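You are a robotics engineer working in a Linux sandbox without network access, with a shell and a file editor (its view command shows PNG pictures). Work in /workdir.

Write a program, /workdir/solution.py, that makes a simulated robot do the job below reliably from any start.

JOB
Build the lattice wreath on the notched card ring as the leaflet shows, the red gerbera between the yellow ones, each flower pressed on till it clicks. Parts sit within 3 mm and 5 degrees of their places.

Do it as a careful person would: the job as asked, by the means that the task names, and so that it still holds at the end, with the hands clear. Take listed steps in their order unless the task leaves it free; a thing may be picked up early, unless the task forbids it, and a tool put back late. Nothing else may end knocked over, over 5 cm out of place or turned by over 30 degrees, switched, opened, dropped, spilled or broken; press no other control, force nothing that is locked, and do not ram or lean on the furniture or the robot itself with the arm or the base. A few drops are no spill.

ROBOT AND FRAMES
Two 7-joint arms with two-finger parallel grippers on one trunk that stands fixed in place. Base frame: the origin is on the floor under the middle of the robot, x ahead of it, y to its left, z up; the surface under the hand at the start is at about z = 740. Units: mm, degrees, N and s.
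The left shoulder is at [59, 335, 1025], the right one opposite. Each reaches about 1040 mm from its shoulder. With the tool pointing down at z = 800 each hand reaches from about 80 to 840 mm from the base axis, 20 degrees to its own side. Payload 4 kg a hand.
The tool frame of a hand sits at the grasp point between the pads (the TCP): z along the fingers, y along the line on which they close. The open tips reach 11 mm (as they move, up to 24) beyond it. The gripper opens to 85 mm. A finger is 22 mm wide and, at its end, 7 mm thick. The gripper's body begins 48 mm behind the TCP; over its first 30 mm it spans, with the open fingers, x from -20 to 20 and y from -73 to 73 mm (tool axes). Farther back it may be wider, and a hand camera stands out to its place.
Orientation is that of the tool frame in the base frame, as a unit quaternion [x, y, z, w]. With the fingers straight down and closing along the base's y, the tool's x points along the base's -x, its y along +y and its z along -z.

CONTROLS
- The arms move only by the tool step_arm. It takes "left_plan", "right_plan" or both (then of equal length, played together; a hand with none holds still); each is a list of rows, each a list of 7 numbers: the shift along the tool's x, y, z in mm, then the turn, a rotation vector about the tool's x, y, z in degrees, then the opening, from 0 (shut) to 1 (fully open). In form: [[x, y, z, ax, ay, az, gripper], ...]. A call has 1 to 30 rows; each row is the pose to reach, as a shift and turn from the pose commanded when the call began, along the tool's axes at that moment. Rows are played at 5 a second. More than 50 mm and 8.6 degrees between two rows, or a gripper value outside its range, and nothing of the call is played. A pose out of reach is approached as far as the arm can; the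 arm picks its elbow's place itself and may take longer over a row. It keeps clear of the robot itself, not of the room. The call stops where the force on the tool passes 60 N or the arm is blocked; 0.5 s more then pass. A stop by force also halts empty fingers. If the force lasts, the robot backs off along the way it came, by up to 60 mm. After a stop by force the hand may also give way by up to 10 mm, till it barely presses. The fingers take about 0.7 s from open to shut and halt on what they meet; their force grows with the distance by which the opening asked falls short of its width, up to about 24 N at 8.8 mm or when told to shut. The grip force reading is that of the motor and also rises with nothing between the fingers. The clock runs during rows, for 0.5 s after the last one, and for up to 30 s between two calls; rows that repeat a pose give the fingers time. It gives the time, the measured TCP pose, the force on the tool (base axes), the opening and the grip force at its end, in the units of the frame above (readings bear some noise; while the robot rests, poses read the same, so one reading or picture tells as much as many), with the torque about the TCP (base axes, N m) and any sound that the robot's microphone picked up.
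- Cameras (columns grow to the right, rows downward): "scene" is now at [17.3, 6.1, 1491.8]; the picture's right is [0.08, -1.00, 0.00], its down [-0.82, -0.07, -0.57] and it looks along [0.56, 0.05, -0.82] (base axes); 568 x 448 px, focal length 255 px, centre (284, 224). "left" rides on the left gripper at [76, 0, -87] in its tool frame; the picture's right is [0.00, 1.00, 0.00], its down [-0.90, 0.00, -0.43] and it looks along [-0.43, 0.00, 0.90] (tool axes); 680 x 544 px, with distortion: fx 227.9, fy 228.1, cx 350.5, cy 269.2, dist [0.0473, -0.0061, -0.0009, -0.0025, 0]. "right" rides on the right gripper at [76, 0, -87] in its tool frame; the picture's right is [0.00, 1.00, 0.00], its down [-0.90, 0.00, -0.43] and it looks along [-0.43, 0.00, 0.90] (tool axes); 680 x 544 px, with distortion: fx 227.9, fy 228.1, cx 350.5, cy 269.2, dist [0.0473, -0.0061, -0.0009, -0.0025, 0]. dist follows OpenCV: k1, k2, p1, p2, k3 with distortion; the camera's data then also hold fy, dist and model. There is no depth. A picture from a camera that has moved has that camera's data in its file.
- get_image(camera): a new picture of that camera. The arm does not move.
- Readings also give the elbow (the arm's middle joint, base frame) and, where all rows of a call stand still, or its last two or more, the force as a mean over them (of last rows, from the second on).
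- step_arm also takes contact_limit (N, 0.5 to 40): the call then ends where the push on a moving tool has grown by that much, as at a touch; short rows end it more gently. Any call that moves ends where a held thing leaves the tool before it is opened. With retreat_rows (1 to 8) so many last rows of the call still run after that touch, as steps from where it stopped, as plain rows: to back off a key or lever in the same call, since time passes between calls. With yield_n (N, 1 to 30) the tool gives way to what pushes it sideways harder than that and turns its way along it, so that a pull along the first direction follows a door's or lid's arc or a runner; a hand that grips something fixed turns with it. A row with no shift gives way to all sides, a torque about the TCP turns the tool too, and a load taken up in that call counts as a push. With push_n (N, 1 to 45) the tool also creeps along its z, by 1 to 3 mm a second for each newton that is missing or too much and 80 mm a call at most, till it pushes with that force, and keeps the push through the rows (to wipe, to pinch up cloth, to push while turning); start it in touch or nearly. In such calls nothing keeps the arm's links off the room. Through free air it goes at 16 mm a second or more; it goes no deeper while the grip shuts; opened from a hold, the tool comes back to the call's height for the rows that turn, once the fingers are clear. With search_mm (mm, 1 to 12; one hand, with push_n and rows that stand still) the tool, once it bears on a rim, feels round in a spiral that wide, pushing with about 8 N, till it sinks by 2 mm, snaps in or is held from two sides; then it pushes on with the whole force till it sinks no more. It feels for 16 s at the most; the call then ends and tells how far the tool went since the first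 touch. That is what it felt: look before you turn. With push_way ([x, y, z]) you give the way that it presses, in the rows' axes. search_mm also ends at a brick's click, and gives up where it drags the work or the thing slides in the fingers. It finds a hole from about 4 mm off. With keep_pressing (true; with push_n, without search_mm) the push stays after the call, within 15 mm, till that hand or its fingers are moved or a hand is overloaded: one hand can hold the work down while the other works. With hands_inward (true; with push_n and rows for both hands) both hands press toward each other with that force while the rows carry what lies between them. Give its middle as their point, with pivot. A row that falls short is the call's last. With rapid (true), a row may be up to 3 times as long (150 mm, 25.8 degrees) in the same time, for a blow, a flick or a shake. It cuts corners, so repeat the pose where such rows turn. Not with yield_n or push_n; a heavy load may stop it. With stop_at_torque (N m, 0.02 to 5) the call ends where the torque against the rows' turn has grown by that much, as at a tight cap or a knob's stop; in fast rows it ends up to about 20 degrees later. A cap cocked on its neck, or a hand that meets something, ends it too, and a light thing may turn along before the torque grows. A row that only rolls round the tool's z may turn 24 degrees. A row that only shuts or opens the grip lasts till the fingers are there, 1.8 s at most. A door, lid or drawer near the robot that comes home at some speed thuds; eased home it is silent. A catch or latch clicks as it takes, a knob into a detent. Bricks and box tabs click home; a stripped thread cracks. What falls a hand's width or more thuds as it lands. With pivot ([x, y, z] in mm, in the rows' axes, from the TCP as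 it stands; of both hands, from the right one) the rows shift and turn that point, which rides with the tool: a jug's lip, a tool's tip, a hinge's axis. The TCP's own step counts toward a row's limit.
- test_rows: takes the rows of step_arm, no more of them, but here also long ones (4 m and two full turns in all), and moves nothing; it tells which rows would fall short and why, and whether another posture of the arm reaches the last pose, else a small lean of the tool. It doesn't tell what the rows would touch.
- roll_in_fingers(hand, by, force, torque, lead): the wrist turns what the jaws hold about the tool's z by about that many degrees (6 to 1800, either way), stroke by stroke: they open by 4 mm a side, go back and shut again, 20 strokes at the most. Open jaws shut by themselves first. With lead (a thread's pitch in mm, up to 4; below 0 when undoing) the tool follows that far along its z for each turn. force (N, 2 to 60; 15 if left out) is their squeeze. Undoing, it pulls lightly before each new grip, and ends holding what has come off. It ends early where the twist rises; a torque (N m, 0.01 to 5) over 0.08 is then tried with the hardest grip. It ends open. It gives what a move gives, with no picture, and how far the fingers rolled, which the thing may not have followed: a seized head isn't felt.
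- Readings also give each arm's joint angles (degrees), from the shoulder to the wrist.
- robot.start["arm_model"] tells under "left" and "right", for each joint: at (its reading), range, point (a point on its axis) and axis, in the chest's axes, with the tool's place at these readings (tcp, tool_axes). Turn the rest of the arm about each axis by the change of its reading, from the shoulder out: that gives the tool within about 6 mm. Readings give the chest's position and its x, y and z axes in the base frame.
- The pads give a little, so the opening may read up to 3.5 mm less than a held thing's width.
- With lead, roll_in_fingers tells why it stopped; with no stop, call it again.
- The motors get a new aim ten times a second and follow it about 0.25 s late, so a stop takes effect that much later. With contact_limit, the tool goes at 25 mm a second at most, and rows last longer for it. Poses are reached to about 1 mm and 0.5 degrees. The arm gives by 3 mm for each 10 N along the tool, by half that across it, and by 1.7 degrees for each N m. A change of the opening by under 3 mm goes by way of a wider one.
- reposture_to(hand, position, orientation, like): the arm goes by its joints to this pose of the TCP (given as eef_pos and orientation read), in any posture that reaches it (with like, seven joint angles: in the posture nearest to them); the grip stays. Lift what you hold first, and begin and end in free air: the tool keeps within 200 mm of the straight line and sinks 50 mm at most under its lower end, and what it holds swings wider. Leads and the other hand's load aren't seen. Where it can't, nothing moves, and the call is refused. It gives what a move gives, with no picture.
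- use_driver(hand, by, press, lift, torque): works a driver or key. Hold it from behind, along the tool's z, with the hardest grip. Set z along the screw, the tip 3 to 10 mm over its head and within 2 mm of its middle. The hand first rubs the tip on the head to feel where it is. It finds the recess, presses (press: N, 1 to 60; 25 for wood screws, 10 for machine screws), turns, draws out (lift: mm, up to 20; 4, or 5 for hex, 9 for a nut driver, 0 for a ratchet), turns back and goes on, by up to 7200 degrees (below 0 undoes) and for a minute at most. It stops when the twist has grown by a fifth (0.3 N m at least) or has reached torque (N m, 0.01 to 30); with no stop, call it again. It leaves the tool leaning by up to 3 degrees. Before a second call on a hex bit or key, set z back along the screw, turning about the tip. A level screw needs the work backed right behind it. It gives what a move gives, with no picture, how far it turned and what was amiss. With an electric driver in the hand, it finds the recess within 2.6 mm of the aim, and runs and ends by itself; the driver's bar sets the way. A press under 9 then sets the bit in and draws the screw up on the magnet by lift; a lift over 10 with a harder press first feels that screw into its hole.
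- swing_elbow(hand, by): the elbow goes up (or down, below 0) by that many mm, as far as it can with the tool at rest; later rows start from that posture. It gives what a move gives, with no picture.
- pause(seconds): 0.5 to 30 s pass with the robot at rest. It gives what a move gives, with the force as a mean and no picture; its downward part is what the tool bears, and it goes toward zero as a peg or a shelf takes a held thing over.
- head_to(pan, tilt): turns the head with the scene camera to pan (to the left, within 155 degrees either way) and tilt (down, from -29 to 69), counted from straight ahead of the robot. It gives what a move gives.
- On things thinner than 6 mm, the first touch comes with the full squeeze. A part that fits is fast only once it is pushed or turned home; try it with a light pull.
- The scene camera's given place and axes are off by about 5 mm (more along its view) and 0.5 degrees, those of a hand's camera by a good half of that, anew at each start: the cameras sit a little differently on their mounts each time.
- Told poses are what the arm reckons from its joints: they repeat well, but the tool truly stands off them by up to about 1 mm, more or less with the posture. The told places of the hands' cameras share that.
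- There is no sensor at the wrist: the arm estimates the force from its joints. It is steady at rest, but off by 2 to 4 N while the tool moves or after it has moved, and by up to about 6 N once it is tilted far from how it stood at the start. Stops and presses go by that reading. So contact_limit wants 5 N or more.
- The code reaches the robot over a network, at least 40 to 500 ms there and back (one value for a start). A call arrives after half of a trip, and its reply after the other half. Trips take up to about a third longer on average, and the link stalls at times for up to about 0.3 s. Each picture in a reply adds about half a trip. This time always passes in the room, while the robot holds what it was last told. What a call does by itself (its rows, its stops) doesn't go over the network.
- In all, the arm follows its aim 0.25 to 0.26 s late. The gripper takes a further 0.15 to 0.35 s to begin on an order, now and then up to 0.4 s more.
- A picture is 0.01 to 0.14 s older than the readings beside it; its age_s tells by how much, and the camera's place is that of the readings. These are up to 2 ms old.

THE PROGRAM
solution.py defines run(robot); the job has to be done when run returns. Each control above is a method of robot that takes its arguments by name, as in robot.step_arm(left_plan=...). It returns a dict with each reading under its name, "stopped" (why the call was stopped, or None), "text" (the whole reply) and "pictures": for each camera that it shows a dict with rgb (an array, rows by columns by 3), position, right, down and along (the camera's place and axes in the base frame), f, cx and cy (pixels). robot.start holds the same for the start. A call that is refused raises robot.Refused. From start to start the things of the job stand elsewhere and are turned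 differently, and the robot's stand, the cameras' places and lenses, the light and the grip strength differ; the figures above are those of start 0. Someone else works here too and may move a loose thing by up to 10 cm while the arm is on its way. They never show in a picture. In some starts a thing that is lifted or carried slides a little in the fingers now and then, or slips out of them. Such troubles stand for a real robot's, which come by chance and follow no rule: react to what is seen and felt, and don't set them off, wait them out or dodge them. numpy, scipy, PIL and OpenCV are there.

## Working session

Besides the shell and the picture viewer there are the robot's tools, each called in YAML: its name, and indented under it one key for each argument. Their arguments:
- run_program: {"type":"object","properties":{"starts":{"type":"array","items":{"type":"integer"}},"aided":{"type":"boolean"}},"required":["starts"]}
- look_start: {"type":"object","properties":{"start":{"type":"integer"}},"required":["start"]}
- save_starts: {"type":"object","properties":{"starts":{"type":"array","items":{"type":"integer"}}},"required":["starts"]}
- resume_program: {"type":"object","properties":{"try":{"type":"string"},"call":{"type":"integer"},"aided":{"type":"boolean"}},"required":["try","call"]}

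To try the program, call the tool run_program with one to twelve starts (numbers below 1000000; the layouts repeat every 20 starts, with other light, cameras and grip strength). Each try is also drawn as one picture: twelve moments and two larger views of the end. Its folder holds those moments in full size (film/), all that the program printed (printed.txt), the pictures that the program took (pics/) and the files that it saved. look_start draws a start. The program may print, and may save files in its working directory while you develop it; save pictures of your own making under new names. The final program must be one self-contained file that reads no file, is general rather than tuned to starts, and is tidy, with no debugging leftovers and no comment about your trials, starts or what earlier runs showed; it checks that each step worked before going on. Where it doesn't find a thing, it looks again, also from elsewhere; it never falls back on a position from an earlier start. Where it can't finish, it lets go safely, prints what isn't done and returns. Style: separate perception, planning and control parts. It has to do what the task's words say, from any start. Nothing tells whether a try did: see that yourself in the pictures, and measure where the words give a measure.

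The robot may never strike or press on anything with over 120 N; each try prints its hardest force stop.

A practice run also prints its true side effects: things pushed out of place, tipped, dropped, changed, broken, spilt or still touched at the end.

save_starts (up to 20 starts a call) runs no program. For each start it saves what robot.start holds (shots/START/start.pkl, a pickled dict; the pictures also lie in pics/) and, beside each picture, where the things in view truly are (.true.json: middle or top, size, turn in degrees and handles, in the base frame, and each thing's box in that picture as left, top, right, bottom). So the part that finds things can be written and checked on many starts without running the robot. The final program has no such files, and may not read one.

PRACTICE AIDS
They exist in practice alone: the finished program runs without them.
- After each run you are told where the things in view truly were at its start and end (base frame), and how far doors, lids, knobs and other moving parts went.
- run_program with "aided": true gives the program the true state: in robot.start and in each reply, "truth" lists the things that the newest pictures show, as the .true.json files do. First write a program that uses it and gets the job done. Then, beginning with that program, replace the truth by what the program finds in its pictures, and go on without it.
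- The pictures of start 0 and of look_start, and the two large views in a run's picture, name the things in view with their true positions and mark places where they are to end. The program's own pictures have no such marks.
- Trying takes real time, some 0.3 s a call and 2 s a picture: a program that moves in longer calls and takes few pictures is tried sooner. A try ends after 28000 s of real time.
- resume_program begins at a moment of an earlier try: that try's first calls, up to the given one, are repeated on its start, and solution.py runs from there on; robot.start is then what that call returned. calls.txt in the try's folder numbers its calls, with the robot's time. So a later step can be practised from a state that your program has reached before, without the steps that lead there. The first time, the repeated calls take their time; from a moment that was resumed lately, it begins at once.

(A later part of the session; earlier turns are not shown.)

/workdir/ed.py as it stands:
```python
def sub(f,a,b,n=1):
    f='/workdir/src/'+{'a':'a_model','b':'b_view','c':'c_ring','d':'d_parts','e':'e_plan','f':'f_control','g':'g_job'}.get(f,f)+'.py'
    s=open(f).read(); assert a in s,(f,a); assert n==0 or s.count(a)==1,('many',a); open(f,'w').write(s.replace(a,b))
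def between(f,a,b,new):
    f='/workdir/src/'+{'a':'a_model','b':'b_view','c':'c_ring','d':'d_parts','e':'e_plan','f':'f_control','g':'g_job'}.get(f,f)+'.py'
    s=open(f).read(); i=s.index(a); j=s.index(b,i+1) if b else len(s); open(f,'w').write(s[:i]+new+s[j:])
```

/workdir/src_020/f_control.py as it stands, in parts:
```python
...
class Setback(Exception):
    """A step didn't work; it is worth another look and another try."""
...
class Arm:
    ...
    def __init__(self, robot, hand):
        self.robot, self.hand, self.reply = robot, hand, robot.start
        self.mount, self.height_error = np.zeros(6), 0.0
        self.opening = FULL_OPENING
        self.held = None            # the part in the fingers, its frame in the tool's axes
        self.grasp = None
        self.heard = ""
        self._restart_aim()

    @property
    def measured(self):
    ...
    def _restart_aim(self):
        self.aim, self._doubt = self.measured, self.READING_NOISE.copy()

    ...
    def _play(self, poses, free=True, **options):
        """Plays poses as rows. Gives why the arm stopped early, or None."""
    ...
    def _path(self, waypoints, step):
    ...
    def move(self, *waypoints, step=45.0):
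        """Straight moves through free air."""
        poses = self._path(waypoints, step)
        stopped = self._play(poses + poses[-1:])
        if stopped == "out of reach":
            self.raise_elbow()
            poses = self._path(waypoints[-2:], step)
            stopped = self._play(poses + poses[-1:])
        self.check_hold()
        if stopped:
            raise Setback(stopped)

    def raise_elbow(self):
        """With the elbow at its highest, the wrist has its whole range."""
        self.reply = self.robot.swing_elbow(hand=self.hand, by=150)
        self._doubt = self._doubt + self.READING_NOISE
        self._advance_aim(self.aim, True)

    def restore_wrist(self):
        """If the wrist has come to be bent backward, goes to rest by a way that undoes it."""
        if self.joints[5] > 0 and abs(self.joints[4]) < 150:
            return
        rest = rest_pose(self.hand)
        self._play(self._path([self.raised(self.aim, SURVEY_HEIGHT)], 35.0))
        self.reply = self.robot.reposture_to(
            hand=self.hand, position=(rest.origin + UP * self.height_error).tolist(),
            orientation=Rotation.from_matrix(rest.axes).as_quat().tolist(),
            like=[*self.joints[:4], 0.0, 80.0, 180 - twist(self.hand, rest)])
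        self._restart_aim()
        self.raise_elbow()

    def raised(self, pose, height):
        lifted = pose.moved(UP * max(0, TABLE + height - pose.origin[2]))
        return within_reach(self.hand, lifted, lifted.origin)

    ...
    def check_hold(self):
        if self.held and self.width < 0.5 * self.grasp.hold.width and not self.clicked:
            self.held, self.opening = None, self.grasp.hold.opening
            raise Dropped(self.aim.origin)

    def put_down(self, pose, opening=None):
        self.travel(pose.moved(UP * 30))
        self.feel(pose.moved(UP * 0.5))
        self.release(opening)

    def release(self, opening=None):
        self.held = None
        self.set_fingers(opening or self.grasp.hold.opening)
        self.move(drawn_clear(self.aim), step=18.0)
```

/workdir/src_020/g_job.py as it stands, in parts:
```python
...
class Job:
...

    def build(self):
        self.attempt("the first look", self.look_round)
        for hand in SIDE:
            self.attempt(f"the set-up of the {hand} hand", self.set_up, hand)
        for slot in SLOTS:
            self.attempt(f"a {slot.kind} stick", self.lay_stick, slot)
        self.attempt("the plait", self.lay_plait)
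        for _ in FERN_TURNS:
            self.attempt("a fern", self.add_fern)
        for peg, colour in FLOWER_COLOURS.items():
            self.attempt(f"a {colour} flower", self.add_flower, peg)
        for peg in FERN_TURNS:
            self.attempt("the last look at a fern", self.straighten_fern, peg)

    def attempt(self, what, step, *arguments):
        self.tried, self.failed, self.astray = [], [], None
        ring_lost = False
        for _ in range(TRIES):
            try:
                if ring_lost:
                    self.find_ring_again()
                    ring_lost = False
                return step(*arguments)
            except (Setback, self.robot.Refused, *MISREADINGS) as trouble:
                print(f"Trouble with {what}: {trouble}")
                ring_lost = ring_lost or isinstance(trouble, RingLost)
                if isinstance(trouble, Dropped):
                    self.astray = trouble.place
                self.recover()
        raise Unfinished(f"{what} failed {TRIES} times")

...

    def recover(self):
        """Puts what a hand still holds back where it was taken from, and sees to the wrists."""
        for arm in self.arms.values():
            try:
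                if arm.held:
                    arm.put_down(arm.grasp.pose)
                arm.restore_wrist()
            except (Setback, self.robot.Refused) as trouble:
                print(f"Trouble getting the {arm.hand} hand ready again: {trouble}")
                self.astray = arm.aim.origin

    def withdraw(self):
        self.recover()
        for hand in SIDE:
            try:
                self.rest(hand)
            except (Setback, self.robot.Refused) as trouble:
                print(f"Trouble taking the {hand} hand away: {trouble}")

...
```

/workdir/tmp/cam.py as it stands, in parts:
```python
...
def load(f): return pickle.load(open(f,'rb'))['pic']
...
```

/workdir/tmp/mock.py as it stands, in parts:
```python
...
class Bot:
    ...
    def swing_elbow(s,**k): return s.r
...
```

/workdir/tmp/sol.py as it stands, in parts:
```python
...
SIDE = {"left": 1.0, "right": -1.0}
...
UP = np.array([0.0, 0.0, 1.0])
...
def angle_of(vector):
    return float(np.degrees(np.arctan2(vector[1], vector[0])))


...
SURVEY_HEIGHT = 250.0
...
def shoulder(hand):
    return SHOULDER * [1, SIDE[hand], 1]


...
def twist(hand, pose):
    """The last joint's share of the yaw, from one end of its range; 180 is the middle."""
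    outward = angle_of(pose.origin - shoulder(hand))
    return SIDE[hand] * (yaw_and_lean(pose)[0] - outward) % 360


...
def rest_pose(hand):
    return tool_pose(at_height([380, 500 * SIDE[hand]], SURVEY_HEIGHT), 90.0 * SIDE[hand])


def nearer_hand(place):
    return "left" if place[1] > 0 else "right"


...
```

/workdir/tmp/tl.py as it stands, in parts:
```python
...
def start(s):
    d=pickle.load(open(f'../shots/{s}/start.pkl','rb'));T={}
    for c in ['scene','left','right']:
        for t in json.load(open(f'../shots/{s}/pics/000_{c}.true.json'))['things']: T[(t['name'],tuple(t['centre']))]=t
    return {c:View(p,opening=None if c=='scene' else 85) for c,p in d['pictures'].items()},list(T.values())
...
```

View /workdir/runs/020_start68/film.png

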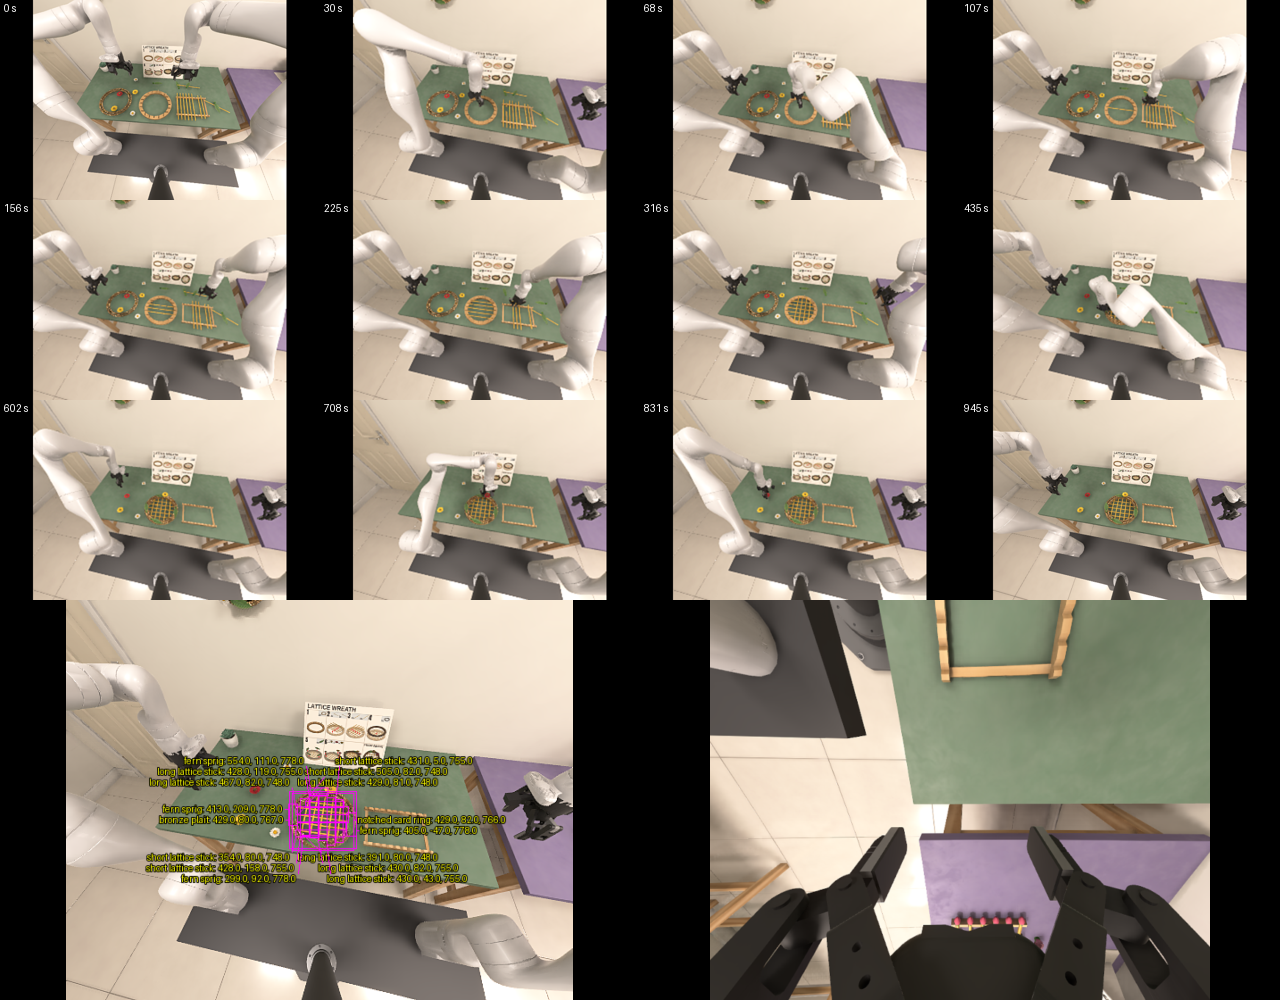

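```bash
cd /workdir; cat src/dev.py; grep -n "swing_elbow\|reposture" runs/020_start68/calls.txt | head -30; ls runs/020_start68/pics | tail -70 | grep png | tr '\n' ' '
```

```text
# ---------------- development only ----------------
import pickle as _pk, traceback as _tb, sys as _sys
np.set_printoptions(suppress=True, precision=2, linewidth=200)
_run = run
_LOG = []
class _Spy:
    def __init__(s, r): s.r = r; s.start = r.start; s.Refused = r.Refused; s.n = 0; s.truth = r.start.get('truth'); s.t = 0
    def __getattr__(s, k):
        def f(**kw):
            r = getattr(s.r, k)(**kw); s.n += 1; s.truth = r.get('truth'); s.t = r.get('clock', s.t)
            if r.get('stopped') or r.get('heard'): print(f'  #{s.n}', k, r.get('stopped'), r.get('heard'), [(r.get(h + '_eef_pos'), r.get(h + '_gripper_width')) for h in SIDE if h + '_plan' in kw])
            if k == 'swing_elbow': print(f'  #{s.n} swing', kw, r[kw['hand'] + '_joint angles'], round(twist(kw['hand'], _J.arms[kw['hand']].aim)))
            odd = {a: b for a, b in r.items() if a not in s.start and 'stopped' not in a and 'allow' not in a and 'mean' not in a and a not in ('taken', 'heard')}
            if odd and k != 'swing_elbow': print(f'  #{s.n} ODD', odd)
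            return r
        return f
def _true(kind, p):
    T = [t for t in (_S.truth or []) if kind in t['name']]
    if not T: return ''
    t = min(T, key=lambda t: np.linalg.norm(np.array(t['centre']) - p))
    return f"true-est {np.array(t['centre']) - p} yaw {t['yaw']} tilt {t['tilt']}"
def _mid(k, f): return f({'stick': [0, 0, 0], 'fern': [46.5, 0, 4.5], 'plait': [0, 0, 7], 'short': [0, 0, 0], 'long': [0, 0, 0]}.get(k, [0, 0, 11]))
def _hook(c, name, after=None, before=None):
    o = getattr(c, name)
    def f(*a, **k):
        if before: before(*a)
        r = o(*a, **k)
        if after: after(r, *a)
        return r
    setattr(c, name, f)
def _look(v, arm):
    st = [f.name for f in _tb.extract_stack() if f.name not in ('f', '_look', 'run', 'build', 'attempt')][-3:]
    fr = lambda f: (f.origin, f.axes)
    _LOG.append(dict(n=_S.n, hand=arm.hand, told=v.told.origin + UP * arm.height_error, aim=fr(arm.aim), meas=fr(arm.measured), mount=arm.mount, he=arm.height_error, w=arm.width, where=st, truth=_S.truth,
                     ring=_J.ring and fr(_J.ring), filled=len(_J.filled), held=arm.held and (arm.held.kind, fr(arm.held.frame)), guess=getattr(_J, '_g', None)))
def _insp0(j, arm, g, *a): j._g = (g.kind, (g.frame.origin, g.frame.axes), g.length)
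def _insp(r, j, arm, g, *a):
    p = r[0]; print(f'  #{_S.n} seen {arm.hand} {p.kind} {p.place} yaw {p.frame.yaw:.1f} tilt {p.frame.tilt:.1f} L {p.length:.1f}', _true(p.kind, _mid(p.kind, p.frame)))
def _held(tag, arm):
    if arm.held:
        f = arm.measured @ arm.held.frame; k = arm.held.kind
        print(f'  #{_S.n} {tag} {k} in hand {arm.held.frame.origin} w {arm.width} off aim {arm.measured.origin - arm.aim.origin} yaw {f.yaw:.1f} tilt {f.tilt:.1f} tw {twist(arm.hand, arm.aim):.0f} q7 {arm.reply[arm.hand + "_joint angles"][6]}', _true(k, _mid(k, f)))
def _init(r, j, robot):
    global _J; _J = j
_hook(Arm, 'look', _look); _hook(Job, 'inspect', _insp, _insp0); _hook(Job, '__init__', _init)
_hook(Arm, 'lift', lambda r, arm, *a: _held('picked', arm)); _hook(Arm, 'feel', before=lambda arm, *a: _held('lower', arm)); _hook(Arm, 'release', before=lambda arm, *a: _held('release', arm))
_hook(Job, 'set_up', lambda r, j, h: print(f'  #{_S.n} mount', h, j.arms[h].mount, 'he %.2f' % j.arms[h].height_error))
_hook(Job, 'attempt', lambda r, j, what, *a: j.ring and print(f'#{_S.n} t={_S.t} done {what}; ring {j.ring.origin[:2]} {j.ring.yaw:.2f}', _true('ring', j.ring(UP * 26))))
_hook(Job, 'inspect_plait', lambda r, j, g: print(f'  #{_S.n} plait', r[1].origin, 'yaw %.1f tilt %.1f' % (r[1].yaw, r[1].tilt), _true('plait', r[1](UP * 7)), 'off seat %.1f' % np.linalg.norm(r[1](PEGS) - j.ring(PEGS + UP * 20), axis=1).max()))
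_fp = fit_plait
def fit_plait(s, p, pv, st):
    r = _fp(s, p, pv, st)
    if st[0] == 0.1: print(f'  #{_S.n} align n {len(s)} off {level_distance(r[0](PEGS), PEGS)} tilt {r[0].tilt:.2f} miss {r[1].max():.2f}')
    return r
_att = Job.attempt
def _attempt(j, what, *a):
    try: _att(j, what, *a)
    except Unfinished as e:
        if 'fern' not in what and 'flower' not in what: raise
        print('Trouble: GAVE UP', what)
Job.attempt = _attempt
_DROP = globals().get('_DROP', {}); _rng = np.random.default_rng()
_travel = Arm.travel
def _dtravel(arm, pose, *a, **k):
    if arm.held and level_distance(arm.aim.origin, pose.origin) > 60 and _rng.random() < _DROP.get(arm.held.family, 0):
        h = k.get('height', TRAVEL_HEIGHT)
        P = arm._path([arm.raised(p, h) for p in (arm.aim, pose)] + [pose], 35.0)[:20]; n = _rng.integers(1, len(P))
        P = P[:n + 2]; st = [arm.aim.inverse() @ p for p in P]
        arm.reply = _S.step_arm(**{arm.hand + '_plan': [[*map(float, s.origin), *map(float, turn_vector(s.axes)), 0.0 if i < n else min(1, (arm.grasp.hold.width + 14) / 85)] for i, s in enumerate(st)]})
        print(f'  #{_S.n} FORCED DROP of {arm.held.kind} at {P[-1].origin}')
        arm._restart_aim(); arm._play([arm.aim], free=False); arm.held = None
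        raise Dropped(arm.aim.origin)
    return _travel(arm, pose, *a, **k)
Arm.travel = _dtravel
_pop = Job.push_onto_peg
def _tpop(j, arm, seat, *a):
    if arm.held.kind == 'fern' and _rng.random() < globals().get('_TURN', 0):
        e = _rng.uniform(-20, 20); print(f'  #{_S.n} FORCED TURN {e:.0f}'); seat = seat @ Frame.level([0, 0, 0], e)
    return _pop(j, arm, seat, *a)
Job.push_onto_peg = _tpop
_hook(Arm, 'grip', before=lambda arm, p, g: print(f'  #{_S.n} grasp cost {g.cost:.0f} hold {g.hold.cost:.0f} tips {g.pose([0, 0, tip_reach(g.hold.width)])} lean {yaw_and_lean(g.pose)[1]} yaw {g.hold.yaw:.0f}', 'MAKESHIFT' * bool(g.hold.makeshift)))
_hook(Arm, 'put_down', before=lambda arm, p, *a: print(f'  #{_S.n} PUT DOWN {arm.held.kind} at {p.origin} lean {yaw_and_lean(p)[1]}'))
_hook(Arm, 'nudge_between', before=lambda arm, *a: print(f'  #{_S.n} NUDGE'))
_fl = fit_leaf
def fit_leaf(v, f, free):
    r = _fl(v, f, free)
    if _tb.extract_stack()[-2].name == 'straighten_fern': print(f'  #{_S.n} leaf off {wrap(r[0].yaw - f.yaw):.1f} match {r[1]:.2f} seat yaw {f.yaw:.1f}', _true('fern', _mid('fern', f)))
    return r
def run(robot):
    global _S
    _S = _Spy(robot)
    try: _run(_S)
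    except Exception: print(_tb.format_exc())
    _pk.dump(_LOG, open('log.pkl', 'wb'))
    print(' ' * 3000)
2:2 5.4 s swing_elbow
9:9 15.6 s swing_elbow
12:12 18.4 s swing_elbow
15:15 24.1 s swing_elbow
18:18 27.6 s swing_elbow
21:21 31.4 s swing_elbow
24:24 34.8 s swing_elbow
27:27 38.3 s swing_elbow
31:31 48.0 s swing_elbow
218:218 321.7 s swing_elbow
246:246 368.8 s swing_elbow
250:250 377.5 s swing_elbow
276:276 412.0 s swing_elbow
334:334 496.6 s swing_elbow
343:343 511.6 s swing_elbow
346:346 514.3 s swing_elbow
348:348 516.3 s swing_elbow
351:351 521.2 s swing_elbow
367:367 542.5 s swing_elbow
370:370 547.4 s swing_elbow
386:386 571.8 s swing_elbow
396:396 585.1 s swing_elbow
403:403 599.2 s swing_elbow
415:415 616.0 s swing_elbow
422:422 630.2 s swing_elbow
434:434 646.4 s swing_elbow
441:441 660.4 s swing_elbow
453:453 677.8 s swing_elbow
460:460 692.0 s swing_elbow
472:472 708.6 s swing_elbow
511_left.png 513_left.png 517_left.png 529_left.png 531_left.png 533_left.png 537_left.png 549_left.png 551_left.png 553_left.png 555_left.png 560_left.png 564_right.png 566_right.png 568_right.png 571_right.png 575_left.png 577_left.png 581_left.png 592_left.png 594_left.png 596_left.png 601_left.png 612_left.png 614_left.png 616_left.png 620_left.png 632_left.png 634_left.png 636_left.png 640_left.png 651_left.png 653_left.png 655_left.png 660_left.png 
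```

```bash
cd /workdir; cp solution.py tmp/solution_020.py; cat > solution.py <<'EOF'
def run(robot):
    s = robot.start
    for k, v in s.items():
        if k not in ('pictures', 'arm_model', 'truth', 'text'): print(k, v)
    print(s['text'][:1500])
    for i in range(2):
        r = robot.swing_elbow(hand='left', by=150)
        print(r['text'][:700]); print(r['left_joint angles'], r['left_elbow'])
EOF
ls runs | tail -3
```

```text
020_start69
020_start70
020_start71
```

run_program:
  starts: [68]
  aided: true

```text
start 68: the program ran to its end; ended at 4 s after 2 calls; force stops 0; side effects: none; picture: runs/021_start68/film.png
truly, at the start (base frame, mm): notched card ring middle [427.0, 84.0, 766.0], turned -89.0 degrees; long lattice stick middle [427.0, -114.0, 757.0], turned 1.0 degrees; long lattice stick middle [427.0, -141.0, 757.0], turned 1.0 degrees; long lattice stick middle [428.0, -168.0, 757.0], turned 1.0 degrees; short lattice stick middle [657.0, -226.0, 746.0], turned -95.0 degrees; short lattice stick middle [431.0, -303.0, 757.0], turned 1.0 degrees; long lattice stick middle [429.0, -195.0, 757.0], turned 1.0 degrees; long lattice stick middle [429.0, -222.0, 757.0], turned 1.0 degrees; long lattice stick middle [430.0, -249.0, 757.0], turned 1.0 degrees; short lattice stick middle [432.0, -330.0, 757.0], turned 1.0 degrees; short lattice stick middle [449.0, -454.0, 746.0], turned 62.0 degrees; bronze plait middle [437.0, 448.0, 747.0], turned -94.0 degrees; fern sprig middle [679.0, 85.0, 744.0], turned -86.0 degrees; fern sprig middle [674.0, -223.0, 751.0], turned -25.0 degrees; fern sprig middle [673.0, -121.0, 745.0], turned 13.0 degrees; fern sprig middle [434.0, -455.0, 752.0], turned -160.0 degrees
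truly, at the end (base frame, mm): notched card ring middle [427.0, 84.0, 766.0], turned -89.0 degrees; long lattice stick middle [427.0, -114.0, 757.0], turned 1.0 degrees; long lattice stick middle [427.0, -141.0, 757.0], turned 1.0 degrees; long lattice stick middle [428.0, -168.0, 757.0], turned 1.0 degrees; short lattice stick middle [657.0, -226.0, 746.0], turned -95.0 degrees; short lattice stick middle [431.0, -303.0, 757.0], turned 1.0 degrees; long lattice stick middle [429.0, -195.0, 757.0], turned 1.0 degrees; long lattice stick middle [429.0, -222.0, 757.0], turned 1.0 degrees; long lattice stick middle [430.0, -249.0, 757.0], turned 1.0 degrees; short lattice stick middle [432.0, -330.0, 757.0], turned 1.0 degrees; short lattice stick middle [449.0, -454.0, 746.0], turned 62.0 degrees; bronze plait middle [437.0, 448.0, 747.0], turned -94.0 degrees; fern sprig middle [679.0, 85.0, 744.0], turned -86.0 degrees; fern sprig middle [674.0, -223.0, 751.0], turned -25.0 degrees; fern sprig middle [673.0, -121.0, 745.0], turned 13.0 degrees; fern sprig middle [434.0, -455.0, 752.0], turned -160.0 degrees
ger_force 0.0
right_joint angles [14.4, 22.0, -24.4, 80.0, 9.0, 79.9, 141.2]
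right_elbow [211.8, -297.1, 1416.0]
chest position [-0.1, 0.1, 1024.6]
chest axes [[1.0, 0.0, 0.0], [0.0, 1.0, 0.0], [0.0, 0.0, 1.0]]
head pan, tilt [4.3, 57.7]
clock: 0.0
left_eef_pos: [464.3, 282.3, 1057.1]
left_orientation: [0.0, 1.0, 0.0, 0.0]
left_wrist_force: [0.0, 0.0, 0.0]
left_torque: [0.0, 0.0, 0.0]
left_gripper_width: 85.3
left_finger_force: 0.0
left_joint angles: [135.0, -45.4, 80.3, 90.1, 44.9, 96.8, 128.0]
left_elbow: [275.8, 530.8, 1325.0]
right_eef_pos: [449.3, -97.7, 1052.3]
right_orientation: [0.0, 1.0, 0.0, 0.0]
right_wrist_force: [0.0, 0.0, 0.0]
right_torque: [0.0, 0.0, 0.0]
right_gripper_width: 85.3
right_finger_force: 0.0
right_joint angles: [14.4, 22.0, -24.4, 80.0, 9.0, 79.9, 141.2]
right_elbow: [211.8, -297.1, 1416.0]
chest position: [-0.1, 0.1, 1024.6]
chest axes: [[1.0, 0.0, 0.0], [0.0, 1.0, 0.0], [0.0, 0.0, 1.0]]
head pan, tilt: [4.3, 57.7]
clock: 2.8
left_eef_pos: [464.3, 282.3, 1057.4]
left_orientation: [0.0, 1.0, 0.0, 0.001]
left_wrist_force: [0.4, 0.5, 0.5]
left_torque: [-0.15, -0.05, 0.07]
left_gripper_width: 85.3
left_finger_force: 0.0
left_joint angles: [153.2, -16.0, 139.8, 89.7, 10.5, 78.1, 165.5]
left_elbow: [168.0, 365.8, 1430.1]
left hand out of reach, approached as far as the arm can: row 1
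right_eef_pos: [449.3, -97.7, 1052.2]
right_orientation: [0.0, 1.0, 0.0, 0.0]
right_wrist_force: [1.5, -0.8, -0.2]
right_torque: [0.05, 0.04, 0.03]
right_gripper_width: 85.3
right_finger_force: 0.0
right_joint angles: [14.4, 22.0, -24.3, 80.0, 9.0, 79.9, 141.2]
right_elbow: [211.8, -297.1, 1416.0]
chest position: [-0.1, 0.1, 102
[153.2, -16.0, 139.8, 89.7, 10.5, 78.1, 165.5] [168.0, 365.8, 1430.1]
clock: 3.6
left_eef_pos: [464.3, 282.4, 1057.2]
left_orientation: [0.0, 1.0, 0.0, 0.0]
left_wrist_force: [0.2, 0.5, 0.6]
left_torque: [-0.16, -0.07, 0.06]
left_gripper_width: 85.3
left_finger_force: 0.1
left_joint angles: [153.2, -16.1, 139.7, 89.7, 10.5, 78.1, 165.5]
left_elbow: [168.0, 365.8, 1430.1]
left hand out of reach, approached as far as the arm can: row 1
right_eef_pos: [449.3, -97.7, 1052.3]
right_orientation: [0.0, 1.0, 0.0, 0.0]
right_wrist_force: [1.3, -1.1, 0.1]
right_torque: [0.08, 0.02, 0.05]
right_gripper_width: 85.3
right_finger_force: 0.0
right_joint angles: [14.4, 22.0, -24.4, 80.0, 9.0, 79.9, 141.2]
right_elbow: [211.8, -297.1, 1416.0]
chest position: [-0.1, 0.1, 1024.6
[153.2, -16.1, 139.7, 89.7, 10.5, 78.1, 165.5] [168.0, 365.8, 1430.1]
```

resume_program:
  try: "020_start68"
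  call: 414

```text
start 68: the program ran to its end; ended at 617 s after 2 calls; force stops 0; side effects: lw gerbera1 is still touched; picture: runs/022_start68/film.png
truly, at the start (base frame, mm): notched card ring middle [427.0, 84.0, 766.0], turned -89.0 degrees; long lattice stick middle [427.0, -114.0, 757.0], turned 1.0 degrees; long lattice stick middle [427.0, -141.0, 757.0], turned 1.0 degrees; long lattice stick middle [428.0, -168.0, 757.0], turned 1.0 degrees; short lattice stick middle [657.0, -226.0, 746.0], turned -95.0 degrees; short lattice stick middle [431.0, -303.0, 757.0], turned 1.0 degrees; long lattice stick middle [429.0, -195.0, 757.0], turned 1.0 degrees; long lattice stick middle [429.0, -222.0, 757.0], turned 1.0 degrees; long lattice stick middle [430.0, -249.0, 757.0], turned 1.0 degrees; short lattice stick middle [432.0, -330.0, 757.0], turned 1.0 degrees; short lattice stick middle [449.0, -454.0, 746.0], turned 62.0 degrees; bronze plait middle [437.0, 448.0, 747.0], turned -94.0 degrees; fern sprig middle [679.0, 85.0, 744.0], turned -86.0 degrees; fern sprig middle [674.0, -223.0, 751.0], turned -25.0 degrees; fern sprig middle [673.0, -121.0, 745.0], turned 13.0 degrees; fern sprig middle [434.0, -455.0, 752.0], turned -160.0 degrees
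truly, at the end (base frame, mm): notched card ring middle [429.0, 82.0, 766.0], turned -89.0 degrees; long lattice stick middle [429.0, 81.0, 748.0], turned 91.0 degrees; long lattice stick middle [467.0, 82.0, 748.0], turned 91.0 degrees; long lattice stick middle [391.0, 80.0, 748.0], turned 91.0 degrees; short lattice stick middle [505.0, 82.0, 748.0], turned -89.0 degrees; short lattice stick middle [354.0, 80.0, 748.0], turned 91.0 degrees; long lattice stick middle [430.0, 82.0, 755.0], turned 1.0 degrees; long lattice stick middle [430.0, 43.0, 755.0], turned 1.0 degrees; long lattice stick middle [428.0, 119.0, 755.0], turned 1.0 degrees; short lattice stick middle [431.0, 5.0, 755.0], turned 1.0 degrees; short lattice stick middle [428.0, 158.0, 755.0], turned -179.0 degrees; bronze plait middle [429.0, 80.0, 767.0], turned -89.0 degrees; fern sprig middle [299.0, 92.0, 778.0], turned -105.0 degrees; fern sprig middle [554.0, 111.0, 778.0], turned 94.0 degrees; fern sprig middle [413.0, 209.0, 778.0], turned 16.0 degrees; fern sprig middle [405.0, -47.0, 778.0], turned -179.0 degrees
615.1
left_eef_pos: [521.2, 40.7, 848.3]
left_orientation: [-0.228, 0.974, -0.002, 0.001]
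left_wrist_force: [1.7, -0.7, 0.5]
left_torque: [0.02, 0.28, -0.05]
left_gripper_width: 54.5
left_finger_force: 28.7
left_joint angles: [175.3, -72.8, 92.7, 83.7, 72.8, 89.1, 75.0]
left_elbow: [460.1, 349.9, 1155.0]
left hand out of reach, approached as far as the arm can: row 14 (row 14: joint 1 at its end (1 is at the shoulder); short by 16.0 mm and 3.0 degrees)
right_eef_pos: [380.2, -500.0, 989.7]
right_orientation: [0.708, 0.706, -0.001, -0.001]
right_wrist_force: [1.0, -0.3, -0.2]
right_torque: [0.14, 0.04, -0.05]
right_gripper_width: 85.3
right_finger_force: 0.2
right_joint angles: [-60.8, 15.2, -40.7, 104.0, 10.9, 65.0, 106.3]
right_elbow: [105.9, -426.1, 1432.1]
left joints allow a turn about the tool's z of: [100.0, -250.0]
chest position: [-0.1, 0.1, 1024.6]
chest axes: [[1.0, 0.0, 0.0], [0.0, 1.0, 0.0], [0.0, 0.0, 1.0]]
head pan, tilt: [9.9, 54.9]
clock: 616.0
left_eef_pos: [521.4, 41.1, 848.7]
left_orientation: [-0.229, 0.973, -0.003, 0.001]
left_wrist_force: [1.1, -0.5, 0.3]
left_torque: [-0.03, 0.26, -0.01]
left_gripper_width: 54.5
left_finger_force: 28.7
left_joint angles: [175.3, -71.7, 94.1, 83.8, 71.6, 87.8, 75.4]
left_elbow: [456.9, 351.0, 1163.0]
left hand out of reach, approached as far as the arm can: row 1
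right_eef_pos: [380.2, -500.0, 989.7]
right_orientation: [0.708, 0.706, -0.001, -0.001]
right_wrist_force: [0.6, -0.6, -0.2]
right_torque: [0.17, -0.04, -0.01]
right_gripper_width: 85.3
right_finger_force: 0.0
right_joint angles: [-60.8, 15.2, -40.7, 104.0, 10.9, 65.0, 106.3]
right_elbow: [105.9, -426.1, 1432.1]
chest po
[175.3, -71.7, 94.1, 83.8, 71.6, 87.8, 75.4] [456.9, 351.0, 1163.0]
clock: 616.9
left_eef_pos: [521.2, 41.1, 848.4]
left_orientation: [-0.229, 0.973, -0.003, 0.001]
left_wrist_force: [1.0, -0.4, 0.1]
left_torque: [-0.05, 0.2, 0.01]
left_gripper_width: 54.5
left_finger_force: 28.7
left_joint angles: [175.3, -71.8, 94.1, 83.8, 71.6, 87.8, 75.4]
left_elbow: [457.0, 351.1, 1162.1]
left hand out of reach, approached as far as the arm can: row 1
right_eef_pos: [380.2, -500.0, 989.7]
right_orientation: [0.708, 0.706, -0.001, -0.001]
right_wrist_force: [0.5, -0.7, 0.0]
right_torque: [0.17, -0.01, 0.01]
right_gripper_width: 85.3
right_finger_force: 0.2
right_joint angles: [-60.8, 15.2, -40.7, 104.0, 10.9, 65.0, 106.3]
right_elbow: [105.9, -426.1, 1432.1]
chest positi
[175.3, -71.8, 94.1, 83.8, 71.6, 87.8, 75.4] [457.0, 351.1, 1162.1]
```

save_starts:
  starts: [1000,1001,1002,1003,1004,1005,1006,1007,1008,1009,1010,1011,1012,1013,1014,1015,1016,1017,1018,1019]

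```text
shots/1000: start.pkl, pics/000_scene.true.json, pics/000_right.true.json, pics/000_left.true.json
shots/1001: start.pkl, pics/000_scene.true.json, pics/000_right.true.json, pics/000_left.true.json
shots/1002: start.pkl, pics/000_scene.true.json, pics/000_right.true.json, pics/000_left.true.json
shots/1003: start.pkl, pics/000_scene.true.json, pics/000_right.true.json, pics/000_left.true.json
shots/1004: start.pkl, pics/000_scene.true.json, pics/000_right.true.json, pics/000_left.true.json
shots/1005: start.pkl, pics/000_scene.true.json, pics/000_right.true.json, pics/000_left.true.json
shots/1006: start.pkl, pics/000_scene.true.json, pics/000_right.true.json, pics/000_left.true.json
shots/1007: start.pkl, pics/000_scene.true.json, pics/000_right.true.json, pics/000_left.true.json
shots/1008: start.pkl, pics/000_scene.true.json, pics/000_right.true.json, pics/000_left.true.json
shots/1009: start.pkl, pics/000_scene.true.json, pics/000_right.true.json, pics/000_left.true.json
shots/1010: start.pkl, pics/000_scene.true.json, pics/000_right.true.json, pics/000_left.true.json
shots/1011: start.pkl, pics/000_scene.true.json, pics/000_right.true.json, pics/000_left.true.json
shots/1012: start.pkl, pics/000_scene.true.json, pics/000_right.true.json, pics/000_left.true.json
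shots/1013: start.pkl, pics/000_scene.true.json, pics/000_right.true.json, pics/000_left.true.json
shots/1014: start.pkl, pics/000_scene.true.json, pics/000_right.true.json, pics/000_left.true.json
shots/1015: start.pkl, pics/000_scene.true.json, pics/000_right.true.json, pics/000_left.true.json
shots/1016: start.pkl, pics/000_scene.true.json, pics/000_right.true.json, pics/000_left.true.json
shots/1017: start.pkl, pics/000_scene.true.json, pics/000_right.true.json, pics/000_left.true.json
shots/1018: start.pkl, pics/000_scene.true.json, pics/000_right.true.json, pics/000_left.true.json
shots/1019: start.pkl, pics/000_scene.true.json, pics/000_right.true.json, pics/000_left.true.json
```

save_starts:
  starts: [1020,1021,1022,1023,1024,1025,1026,1027,1028,1029,1030,1031,1032,1033,1034,1035,1036,1037,1038,1039]

```text
shots/1020: start.pkl, pics/000_scene.true.json, pics/000_right.true.json, pics/000_left.true.json
shots/1021: start.pkl, pics/000_scene.true.json, pics/000_right.true.json, pics/000_left.true.json
shots/1022: start.pkl, pics/000_scene.true.json, pics/000_right.true.json, pics/000_left.true.json
shots/1023: start.pkl, pics/000_scene.true.json, pics/000_right.true.json, pics/000_left.true.json
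shots/1024: start.pkl, pics/000_scene.true.json, pics/000_right.true.json, pics/000_left.true.json
shots/1025: start.pkl, pics/000_scene.true.json, pics/000_right.true.json, pics/000_left.true.json
shots/1026: start.pkl, pics/000_scene.true.json, pics/000_right.true.json, pics/000_left.true.json
shots/1027: start.pkl, pics/000_scene.true.json, pics/000_right.true.json, pics/000_left.true.json
shots/1028: start.pkl, pics/000_scene.true.json, pics/000_right.true.json, pics/000_left.true.json
shots/1029: start.pkl, pics/000_scene.true.json, pics/000_right.true.json, pics/000_left.true.json
shots/1030: start.pkl, pics/000_scene.true.json, pics/000_right.true.json, pics/000_left.true.json
shots/1031: start.pkl, pics/000_scene.true.json, pics/000_right.true.json, pics/000_left.true.json
shots/1032: start.pkl, pics/000_scene.true.json, pics/000_right.true.json, pics/000_left.true.json
shots/1033: start.pkl, pics/000_scene.true.json, pics/000_right.true.json, pics/000_left.true.json
shots/1034: start.pkl, pics/000_scene.true.json, pics/000_right.true.json, pics/000_left.true.json
shots/1035: start.pkl, pics/000_scene.true.json, pics/000_right.true.json, pics/000_left.true.json
shots/1036: start.pkl, pics/000_scene.true.json, pics/000_right.true.json, pics/000_left.true.json
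shots/1037: start.pkl, pics/000_scene.true.json, pics/000_right.true.json, pics/000_left.true.json
shots/1038: start.pkl, pics/000_scene.true.json, pics/000_right.true.json, pics/000_left.true.json
shots/1039: start.pkl, pics/000_scene.true.json, pics/000_right.true.json, pics/000_left.true.json
```

```bash
cd /workdir; cp tmp/solution_020.py solution.py; cat > tmp/post.py <<'EOF'
import pickle, glob, os, sys
import numpy as np
for d in sorted(glob.glob('/workdir/shots/*'), key=lambda p: int(''.join(c for c in os.path.basename(p) if c.isdigit()))):
    s = pickle.load(open(d + '/start.pkl', 'rb'))
    L, R = s['left_joint angles'], s['right_joint angles']
    odd = any(q[1] < 5 or abs(q[0]) > 90 or abs(q[2]) > 70 or q[5] < 30 or abs(q[4]) > 40 for q in (L, R))
    if odd or len(sys.argv) > 1: print(os.path.basename(d), np.round(L), np.round(R), np.round(s['left_eef_pos']), np.round(s['right_eef_pos']), 'ODD' * odd)
print(len(glob.glob('/workdir/shots/*')))
EOF
python3 tmp/post.py all | cut -c1-200
```

```text
0 [-14.  19. -33.  83.  10.  82. 160.] [ -0.  20. -38.  86.  13.  78. 141.] [ 478.  259. 1070.] [ 438. -140. 1047.] 
1 [  0.  30. -33.  79.  16.  76. 146.] [-13.  16. -46.  86.  11.  83. 147.] [ 519.  161. 1006.] [ 421. -184. 1084.] 
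2 [   9.   29.   33.   75.  -15.   81. -157.] [ 10.  36. -31.  70.  18.  79. 141.] [ 551.  416. 1032.] [536. -92. 998.] 
3 [ -6.  31. -40.  82.  20.  75. 145.] [-11.  33. -48.  84.  25.  74. 141.] [513. 179. 999.] [ 510. -186.  986.] 
4 [ 23.  24. -17.  75.   7.  82. 141.] [-40.  39. -66.  86.  36.  78. 151.] [ 454.   68. 1060.] [ 521. -349.  988.] 
5 [-20.  31. -52.  90.  25.  71. 143.] [  4.  21. -36.  83.  12.  79. 140.] [495. 226. 980.] [ 443. -123. 1051.] 
6 [-15.  24. -60.  86.  21.  82. 134.] [-28.  34. -63.  92.  31.  74. 140.] [ 433.  155. 1056.] [ 487. -242.  985.] 
7 [  4.  31. -30.  77.  15.  76. 146.] [-35.  34. -79.  81.  34.  92. 139.] [ 524.  145. 1002.] [ 476. -261. 1081.] ODD
8 [-28.  19. -66.  88.  18.  85. 141.] [  6.  36. -34.  75.  19.  75. 141.] [ 414.  200. 1088.] [ 531. -113.  982.] 
9 [-29.  34. -61.  80.  30.  82. 149.] [ -0.  21. -41.  82.  14.  82. 140.] [ 524.  284. 1029.] [ 441. -130. 1066.] 
10 [-16.  21. -37.  86.  13.  77. 158.] [ -3.  19. -42.  81.  13.  84. 142.] [ 479.  256. 1041.] [ 436. -146. 1085.] 
11 [ -5.  17. -39.  86.  11.  81. 145.] [-28.  29. -63.  84.  26.  83. 145.] [ 430.  162. 1069.] [ 484. -247. 1051.] 
12 [ -1.  21. -22.  81.   8.  80. 160.] [-10.  31. -49.  77.  23.  81. 142.] [ 494.  226. 1056.] [ 513. -180. 1033.] 
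13 [-25.  23. -52.  83.  18.  82. 153.] [  8.  36. -33.  72.  19.  77. 140.] [ 478.  259. 1064.] [534. -97. 991.] 
14 [  18.   29.   50.   89.  -23.   72. -146.] [ 24.  24. -15.  70.   6.  87. 141.] [509. 436. 983.] [ 455.  -66. 1086.] 
15 [-29.  34. -57.  81.  29.  80. 152.] [ -2.  20. -40.  84.  13.  80. 141.] [ 530.  301. 1014.] [ 437. -142. 1062.] 
16 [-11.  21. -30.  91.  11.  71. 159.] [ -0.  32. -35.  80.  18.  74. 145.] [ 481.  253. 1008.] [ 520. -158.  991.] 
17 [-28.  19. -66.  88.  18.  84. 141.] [ -7.  31. -45.  76.  21.  82. 144.] [ 414.  200. 1083.] [ 515. -174. 1038.] 
18 [ -9.  29. -41.  82.  19.  76. 147.] [ -4.  32. -41.  78.  21.  77. 142.] [ 507.  197. 1012.] [ 520. -156. 1005.] 
19 [ -2.  33. -42.  73.  22.  82. 141.] [-45.  31. -82.  85.  31.  91. 144.] [ 524.  144. 1030.] [ 455. -298. 1086.] ODD
1000 [ -8.  20. -28.  86.  10.  76. 160.] [ -3.  19. -41.  81.  12.  85. 142.] [ 486.  242. 1036.] [ 435. -147. 1089.] 
1001 [ -7.  28. -38.  82.  17.  77. 149.] [-16.  31. -54.  81.  25.  80. 142.] [ 507.  196. 1019.] [ 505. -201. 1028.] 
1002 [  36.   27.   64.   90.  -25.   78. -150.] [ 15.  36. -25.  69.  15.  78. 142.] [ 495.  369. 1019.] [538. -76. 992.] 
1003 [ -6.  31. -40.  81.  20.  75. 144.] [ -8.  32. -44.  80.  22.  77. 143.] [ 514.  176. 1001.] [ 514. -176. 1009.] 
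1004 [ 20.  23. -20.  72.   8.  86. 141.] [  29.   24.   56.   90.  -20.   77. -152.] [ 453.   80. 1086.] [ 490. -392. 1026.] 
1005 [-18.  32. -53.  86.  26.  75. 142.] [ -5.  32. -45.  74.  22.  83. 142.] [500. 212. 996.] [ 519. -160. 1036.] 
1006 [  2.  31. -32.  77.  16.  77. 145.] [-32.  34. -73.  84.  32.  86. 139.] [ 522.  148. 1009.] [ 484. -247. 1050.] ODD
1007 [ -6.  30. -43.  74.  20.  83. 144.] [  28.   23.   53.   87.  -18.   79. -154.] [ 517.  169. 1044.] [ 492. -390. 1040.] 
1008 [-25.  34. -45.  82.  24.  74. 158.] [  6.  22. -34.  84.  13.  78. 139.] [544. 314. 984.] [ 446. -114. 1040.] 
1009 [ -9.  23. -32.  87.  13.  74. 155.] [-11.  32. -48.  81.  24.  78. 142.] [ 493.  229. 1016.] [ 512. -183. 1012.] 
1010 [ -3.  19. -41.  82.  12.  84. 142.] [-23.  32. -63.  82.  29.  83. 140.] [ 436.  146. 1081.] [ 497. -219. 1036.] 
1011 [  5.  18. -30.  82.   9.  82. 145.] [-36.  34. -77.  85.  34.  87. 139.] [ 439.  140. 1074.] [ 476. -262. 1054.] ODD
1012 [ -8.  17. -24.  81.   7.  83. 164.] [-11.  31. -49.  77.  23.  82. 143.] [ 478.  259. 1082.] [ 510. -184. 1038.] 
1013 [-30.  26. -60.  85.  22.  82. 150.] [ 18.  23. -21.  78.   8.  80. 141.] [ 474.  265. 1055.] [ 452.  -84. 1053.] 
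1014 [   4.   35.   44.   73.  -24.   81. -141.] [ 30.  29. -12.  80.   6.  71. 138.] [ 552.  511. 1007.] [459. -32. 983.] 
1015 [-38.  36. -71.  80.  34.  87. 149.] [-12.  17. -47.  88.  12.  80. 144.] [ 510.  317. 1048.] [ 424. -176. 1067.] ODD
1016 [-33.  30. -65.  90.  27.  78. 145.] [ -2.  33. -40.  76.  21.  78. 142.] [ 475.  264. 1024.] [ 523. -146. 1009.] 
1017 [-14.  34. -53.  86.  28.  74. 139.] [-12.  32. -49.  82.  24.  76. 142.] [508. 192. 980.] [ 510. -187. 1002.] 
1018 [-10.  29. -42.  85.  20.  73. 147.] [-20.  33. -58.  86.  29.  77. 140.] [504. 203. 996.] [ 500. -213. 1003.] 
1019 [ 11.  23. -29.  83.  11.  77. 139.] [-32.  38. -62.  81.  34.  80. 150.] [ 449.   99. 1034.] [ 538. -310. 1000.] 
1020 [ -9.  15. -41.  89.  10.  80. 147.] [  3.  32. -32.  80.  17.  72. 144.] [ 422.  182. 1067.] [ 524. -146.  980.] 
1021 [ -9.  31. -43.  84.  21.  74. 144.] [-26.  31. -61.  87.  28.  78. 142.] [510. 189. 995.] [ 488. -237. 1014.] 
1022 [-50.  32. -88.  86.  32.  92. 144.] [ 20.  24. -19.  77.   8.  80. 140.] [ 444.  315. 1089.] [ 454.  -73. 1050.] ODD
1023 [-26.  32. -68.  79.  30.  88. 140.] [ -6.  20. -44.  87.  14.  79. 142.] [ 494.  228. 1067.] [ 433. -156. 1052.] 
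1024 [ -5.  32. -42.  79.  21.  77. 143.] [-40.  36. -82.  88.  36.  87. 138.] [ 518.  166. 1005.] [ 467. -278. 1045.] ODD
1025 [-14.  28. -44.  87.  20.  73. 147.] [  1.  21. -38.  84.  13.  79. 140.] [500. 214. 998.] [ 441. -130. 1051.] 
1026 [ -1.  34. -43.  73.  23.  81. 140.] [-25.  33. -65.  84.  30.  82. 140.] [ 527.  134. 1021.] [ 493. -229. 1030.] 
1027 [ 12.  36. -27.  71.  16.  77. 142.] [-34.  21. -73.  90.  20.  84. 140.] [536.  89. 987.] [ 408. -211. 1083.] ODD
1028 [  2.  12. -25.  88.   5.  81. 152.] [ -7.  33. -45.  82.  24.  75. 141.] [ 420.  185. 1078.] [ 516. -170.  991.] 
1029 [-14.  32. -52.  83.  25.  77. 141.] [-20.  33. -62.  80.  29.  83. 140.] [ 507.  195. 1006.] [ 502. -208. 1038.] 
1030 [-30.  30. -62.  80.  27.  85. 150.] [ -7.  33. -44.  82.  23.  74. 141.] [ 504.  279. 1056.] [ 516. -169.  988.] 
1031 [-10.  21. -31.  85.  11.  77. 158.] [-31.  22. -72.  88.  20.  85. 139.] [ 486.  245. 1040.] [ 412. -203. 1085.] ODD
1032 [ -8.  20. -27.  85.   9.  78. 161.] [  7.  19. -30.  79.  10.  85. 143.] [ 483.  249. 1047.] [ 442. -126. 1085.] 
1033 [-28.  34. -49.  82.  26.  76. 158.] [ 23.  23. -15.  73.   6.  85. 142.] [539. 320. 994.] [ 454.  -74. 1078.] 
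1034 [  29.   27.   52.   90.  -22.   74. -154.] [ 44.  17.   0.  79.   0.  84. 136.] [506. 370. 999.] [ 375.  -28. 1085.] 
1035 [134. -44.  78.  86.  44. 101. 130.] [  8.  23. -33.  84.  13.  77. 138.] [ 458.  292. 1089.] [ 448. -105. 1031.] ODD
1036 [-43.  24. -71.  85.  23.  87. 153.] [ -5.  18. -42.  82.  12.  84. 143.] [ 452.  303. 1090.] [ 433. -155. 1085.] ODD
1037 [-11.  12. -39.  88.   8.  82. 152.] [ -8.  32. -47.  77.  23.  81. 142.] [ 414.  200. 1084.] [ 515. -173. 1030.] 
1038 [  3.  14. -28.  84.   7.  83. 150.] [ -2.  20. -40.  82.  12.  84. 142.] [ 428.  168. 1084.] [ 437. -142. 1079.] 
1039 [ 20.  23. -20.  77.   8.  81. 141.] [  28.   26.   51.   92.  -21.   72. -152.] [ 453.   79. 1053.] [ 498. -382.  992.] 
60
```

```bash
cd /workdir; cat > tmp/e1.py <<'EOF'
import sys; sys.path.insert(0,'/workdir')
from ed import *
between('f', "    def restore_wrist(self):", "    def raised(self, pose, height):", '''    def restore_posture(self):
        """Goes to rest in the usual posture, if the arm has fallen short of a pose or has its
        shoulder or wrist turned over."""
        swivel, _, upper_roll, _, lower_roll, wrist_bend, _ = self.joints
        if not (self.fell_short or max(abs(swivel), abs(upper_roll)) > 120
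                or abs(lower_roll) > 150 or wrist_bend < 0):
            return
        rest = rest_pose(self.hand)
        self._play(self._path([self.raised(self.aim, SURVEY_HEIGHT)], 35.0))
        self.raise_elbow()
        self.reply = self.robot.reposture_to(
            hand=self.hand, position=(rest.origin + UP * self.height_error).tolist(),
            orientation=Rotation.from_matrix(rest.axes).as_quat().tolist(),
            like=rest_posture(self.hand))
        self.fell_short = False
        self._restart_aim()
        self.check_hold()

''')
sub('f', '''        self.check_hold()
        if stopped:
            raise Setback(stopped)
''', '''        self.fell_short = self.fell_short or stopped == "out of reach"
        self.check_hold()
        if stopped:
            raise Setback(stopped)
''')
sub('f', '''        self.heard = ""
        self._restart_aim()
''', '''        self.heard = ""
        self.fell_short = False
        self._restart_aim()
''')
sub('f', '''    def release(self, opening=None):''', '''    def put_back(self):
        """Takes what the hand holds, if anything, to where it was picked up."""
        if self.held:
            self.put_down(self.grasp.pose)

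    def release(self, opening=None):''')
sub('e', '''def nearer_hand(place):''', '''def rest_posture(hand):
    """About the joint angles at rest, with the elbow up."""
    pose = rest_pose(hand)
    inward = -SIDE[hand] * angle_of(pose.origin - shoulder(hand))
    return [float(inward), 15.0, 0.0, 100.0, 0.0, 65.0, float(180 - twist(hand, pose))]


def nearer_hand(place):''')
between('g', "    def recover(self):", "    def withdraw(self):", '''    def recover(self):
        """Gets both hands empty, and both arms into a posture in which they can work."""
        for arm in self.arms.values():
            for step in (arm.put_back, arm.restore_posture, arm.put_back):
                try:
                    step()
                except (Setback, self.robot.Refused) as trouble:
                    print(f"Trouble getting the {arm.hand} hand ready: {trouble}")
                    self.astray = arm.aim.origin

''')
sub('g', '''    def build(self):
        self.attempt("the first look"''', '''    def build(self):
        self.recover()
        self.attempt("the first look"''')
EOF
python3 tmp/e1.py; sed -i 's/self\.recover()/self.ready_hands()/; s/def recover(self)/def ready_hands(self)/' src/g_job.py; grep -n "recover\|ready_hands" src/*.py; cat ed.py; sed -n '/def restore_posture/,/def travel/p' src/f_control.py
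```

```text
src/g_job.py:26:        self.ready_hands()
src/g_job.py:54:                self.ready_hands()
src/g_job.py:91:    def ready_hands(self):
src/g_job.py:102:        self.ready_hands()
def sub(f,a,b,n=1):
    f='/workdir/src/'+{'a':'a_model','b':'b_view','c':'c_ring','d':'d_parts','e':'e_plan','f':'f_control','g':'g_job'}.get(f,f)+'.py'
    s=open(f).read(); assert a in s,(f,a); assert n==0 or s.count(a)==1,('many',a); open(f,'w').write(s.replace(a,b))
def between(f,a,b,new):
    f='/workdir/src/'+{'a':'a_model','b':'b_view','c':'c_ring','d':'d_parts','e':'e_plan','f':'f_control','g':'g_job'}.get(f,f)+'.py'
    s=open(f).read(); i=s.index(a); j=s.index(b,i+1) if b else len(s); open(f,'w').write(s[:i]+new+s[j:])
    def restore_posture(self):
        """Goes to rest in the usual posture, if the arm has fallen short of a pose or has its
        shoulder or wrist turned over."""
        swivel, _, upper_roll, _, lower_roll, wrist_bend, _ = self.joints
        if not (self.fell_short or max(abs(swivel), abs(upper_roll)) > 120
                or abs(lower_roll) > 150 or wrist_bend < 0):
            return
        rest = rest_pose(self.hand)
        self._play(self._path([self.raised(self.aim, SURVEY_HEIGHT)], 35.0))
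        self.raise_elbow()
        self.reply = self.robot.reposture_to(
            hand=self.hand, position=(rest.origin + UP * self.height_error).tolist(),
            orientation=Rotation.from_matrix(rest.axes).as_quat().tolist(),
            like=rest_posture(self.hand))
        self.fell_short = False
        self._restart_aim()
        self.check_hold()

    def raised(self, pose, height):
        lifted = pose.moved(UP * max(0, TABLE + height - pose.origin[2]))
        return within_reach(self.hand, lifted, lifted.origin)

    def travel(self, pose, opening=None, height=TRAVEL_HEIGHT):
```

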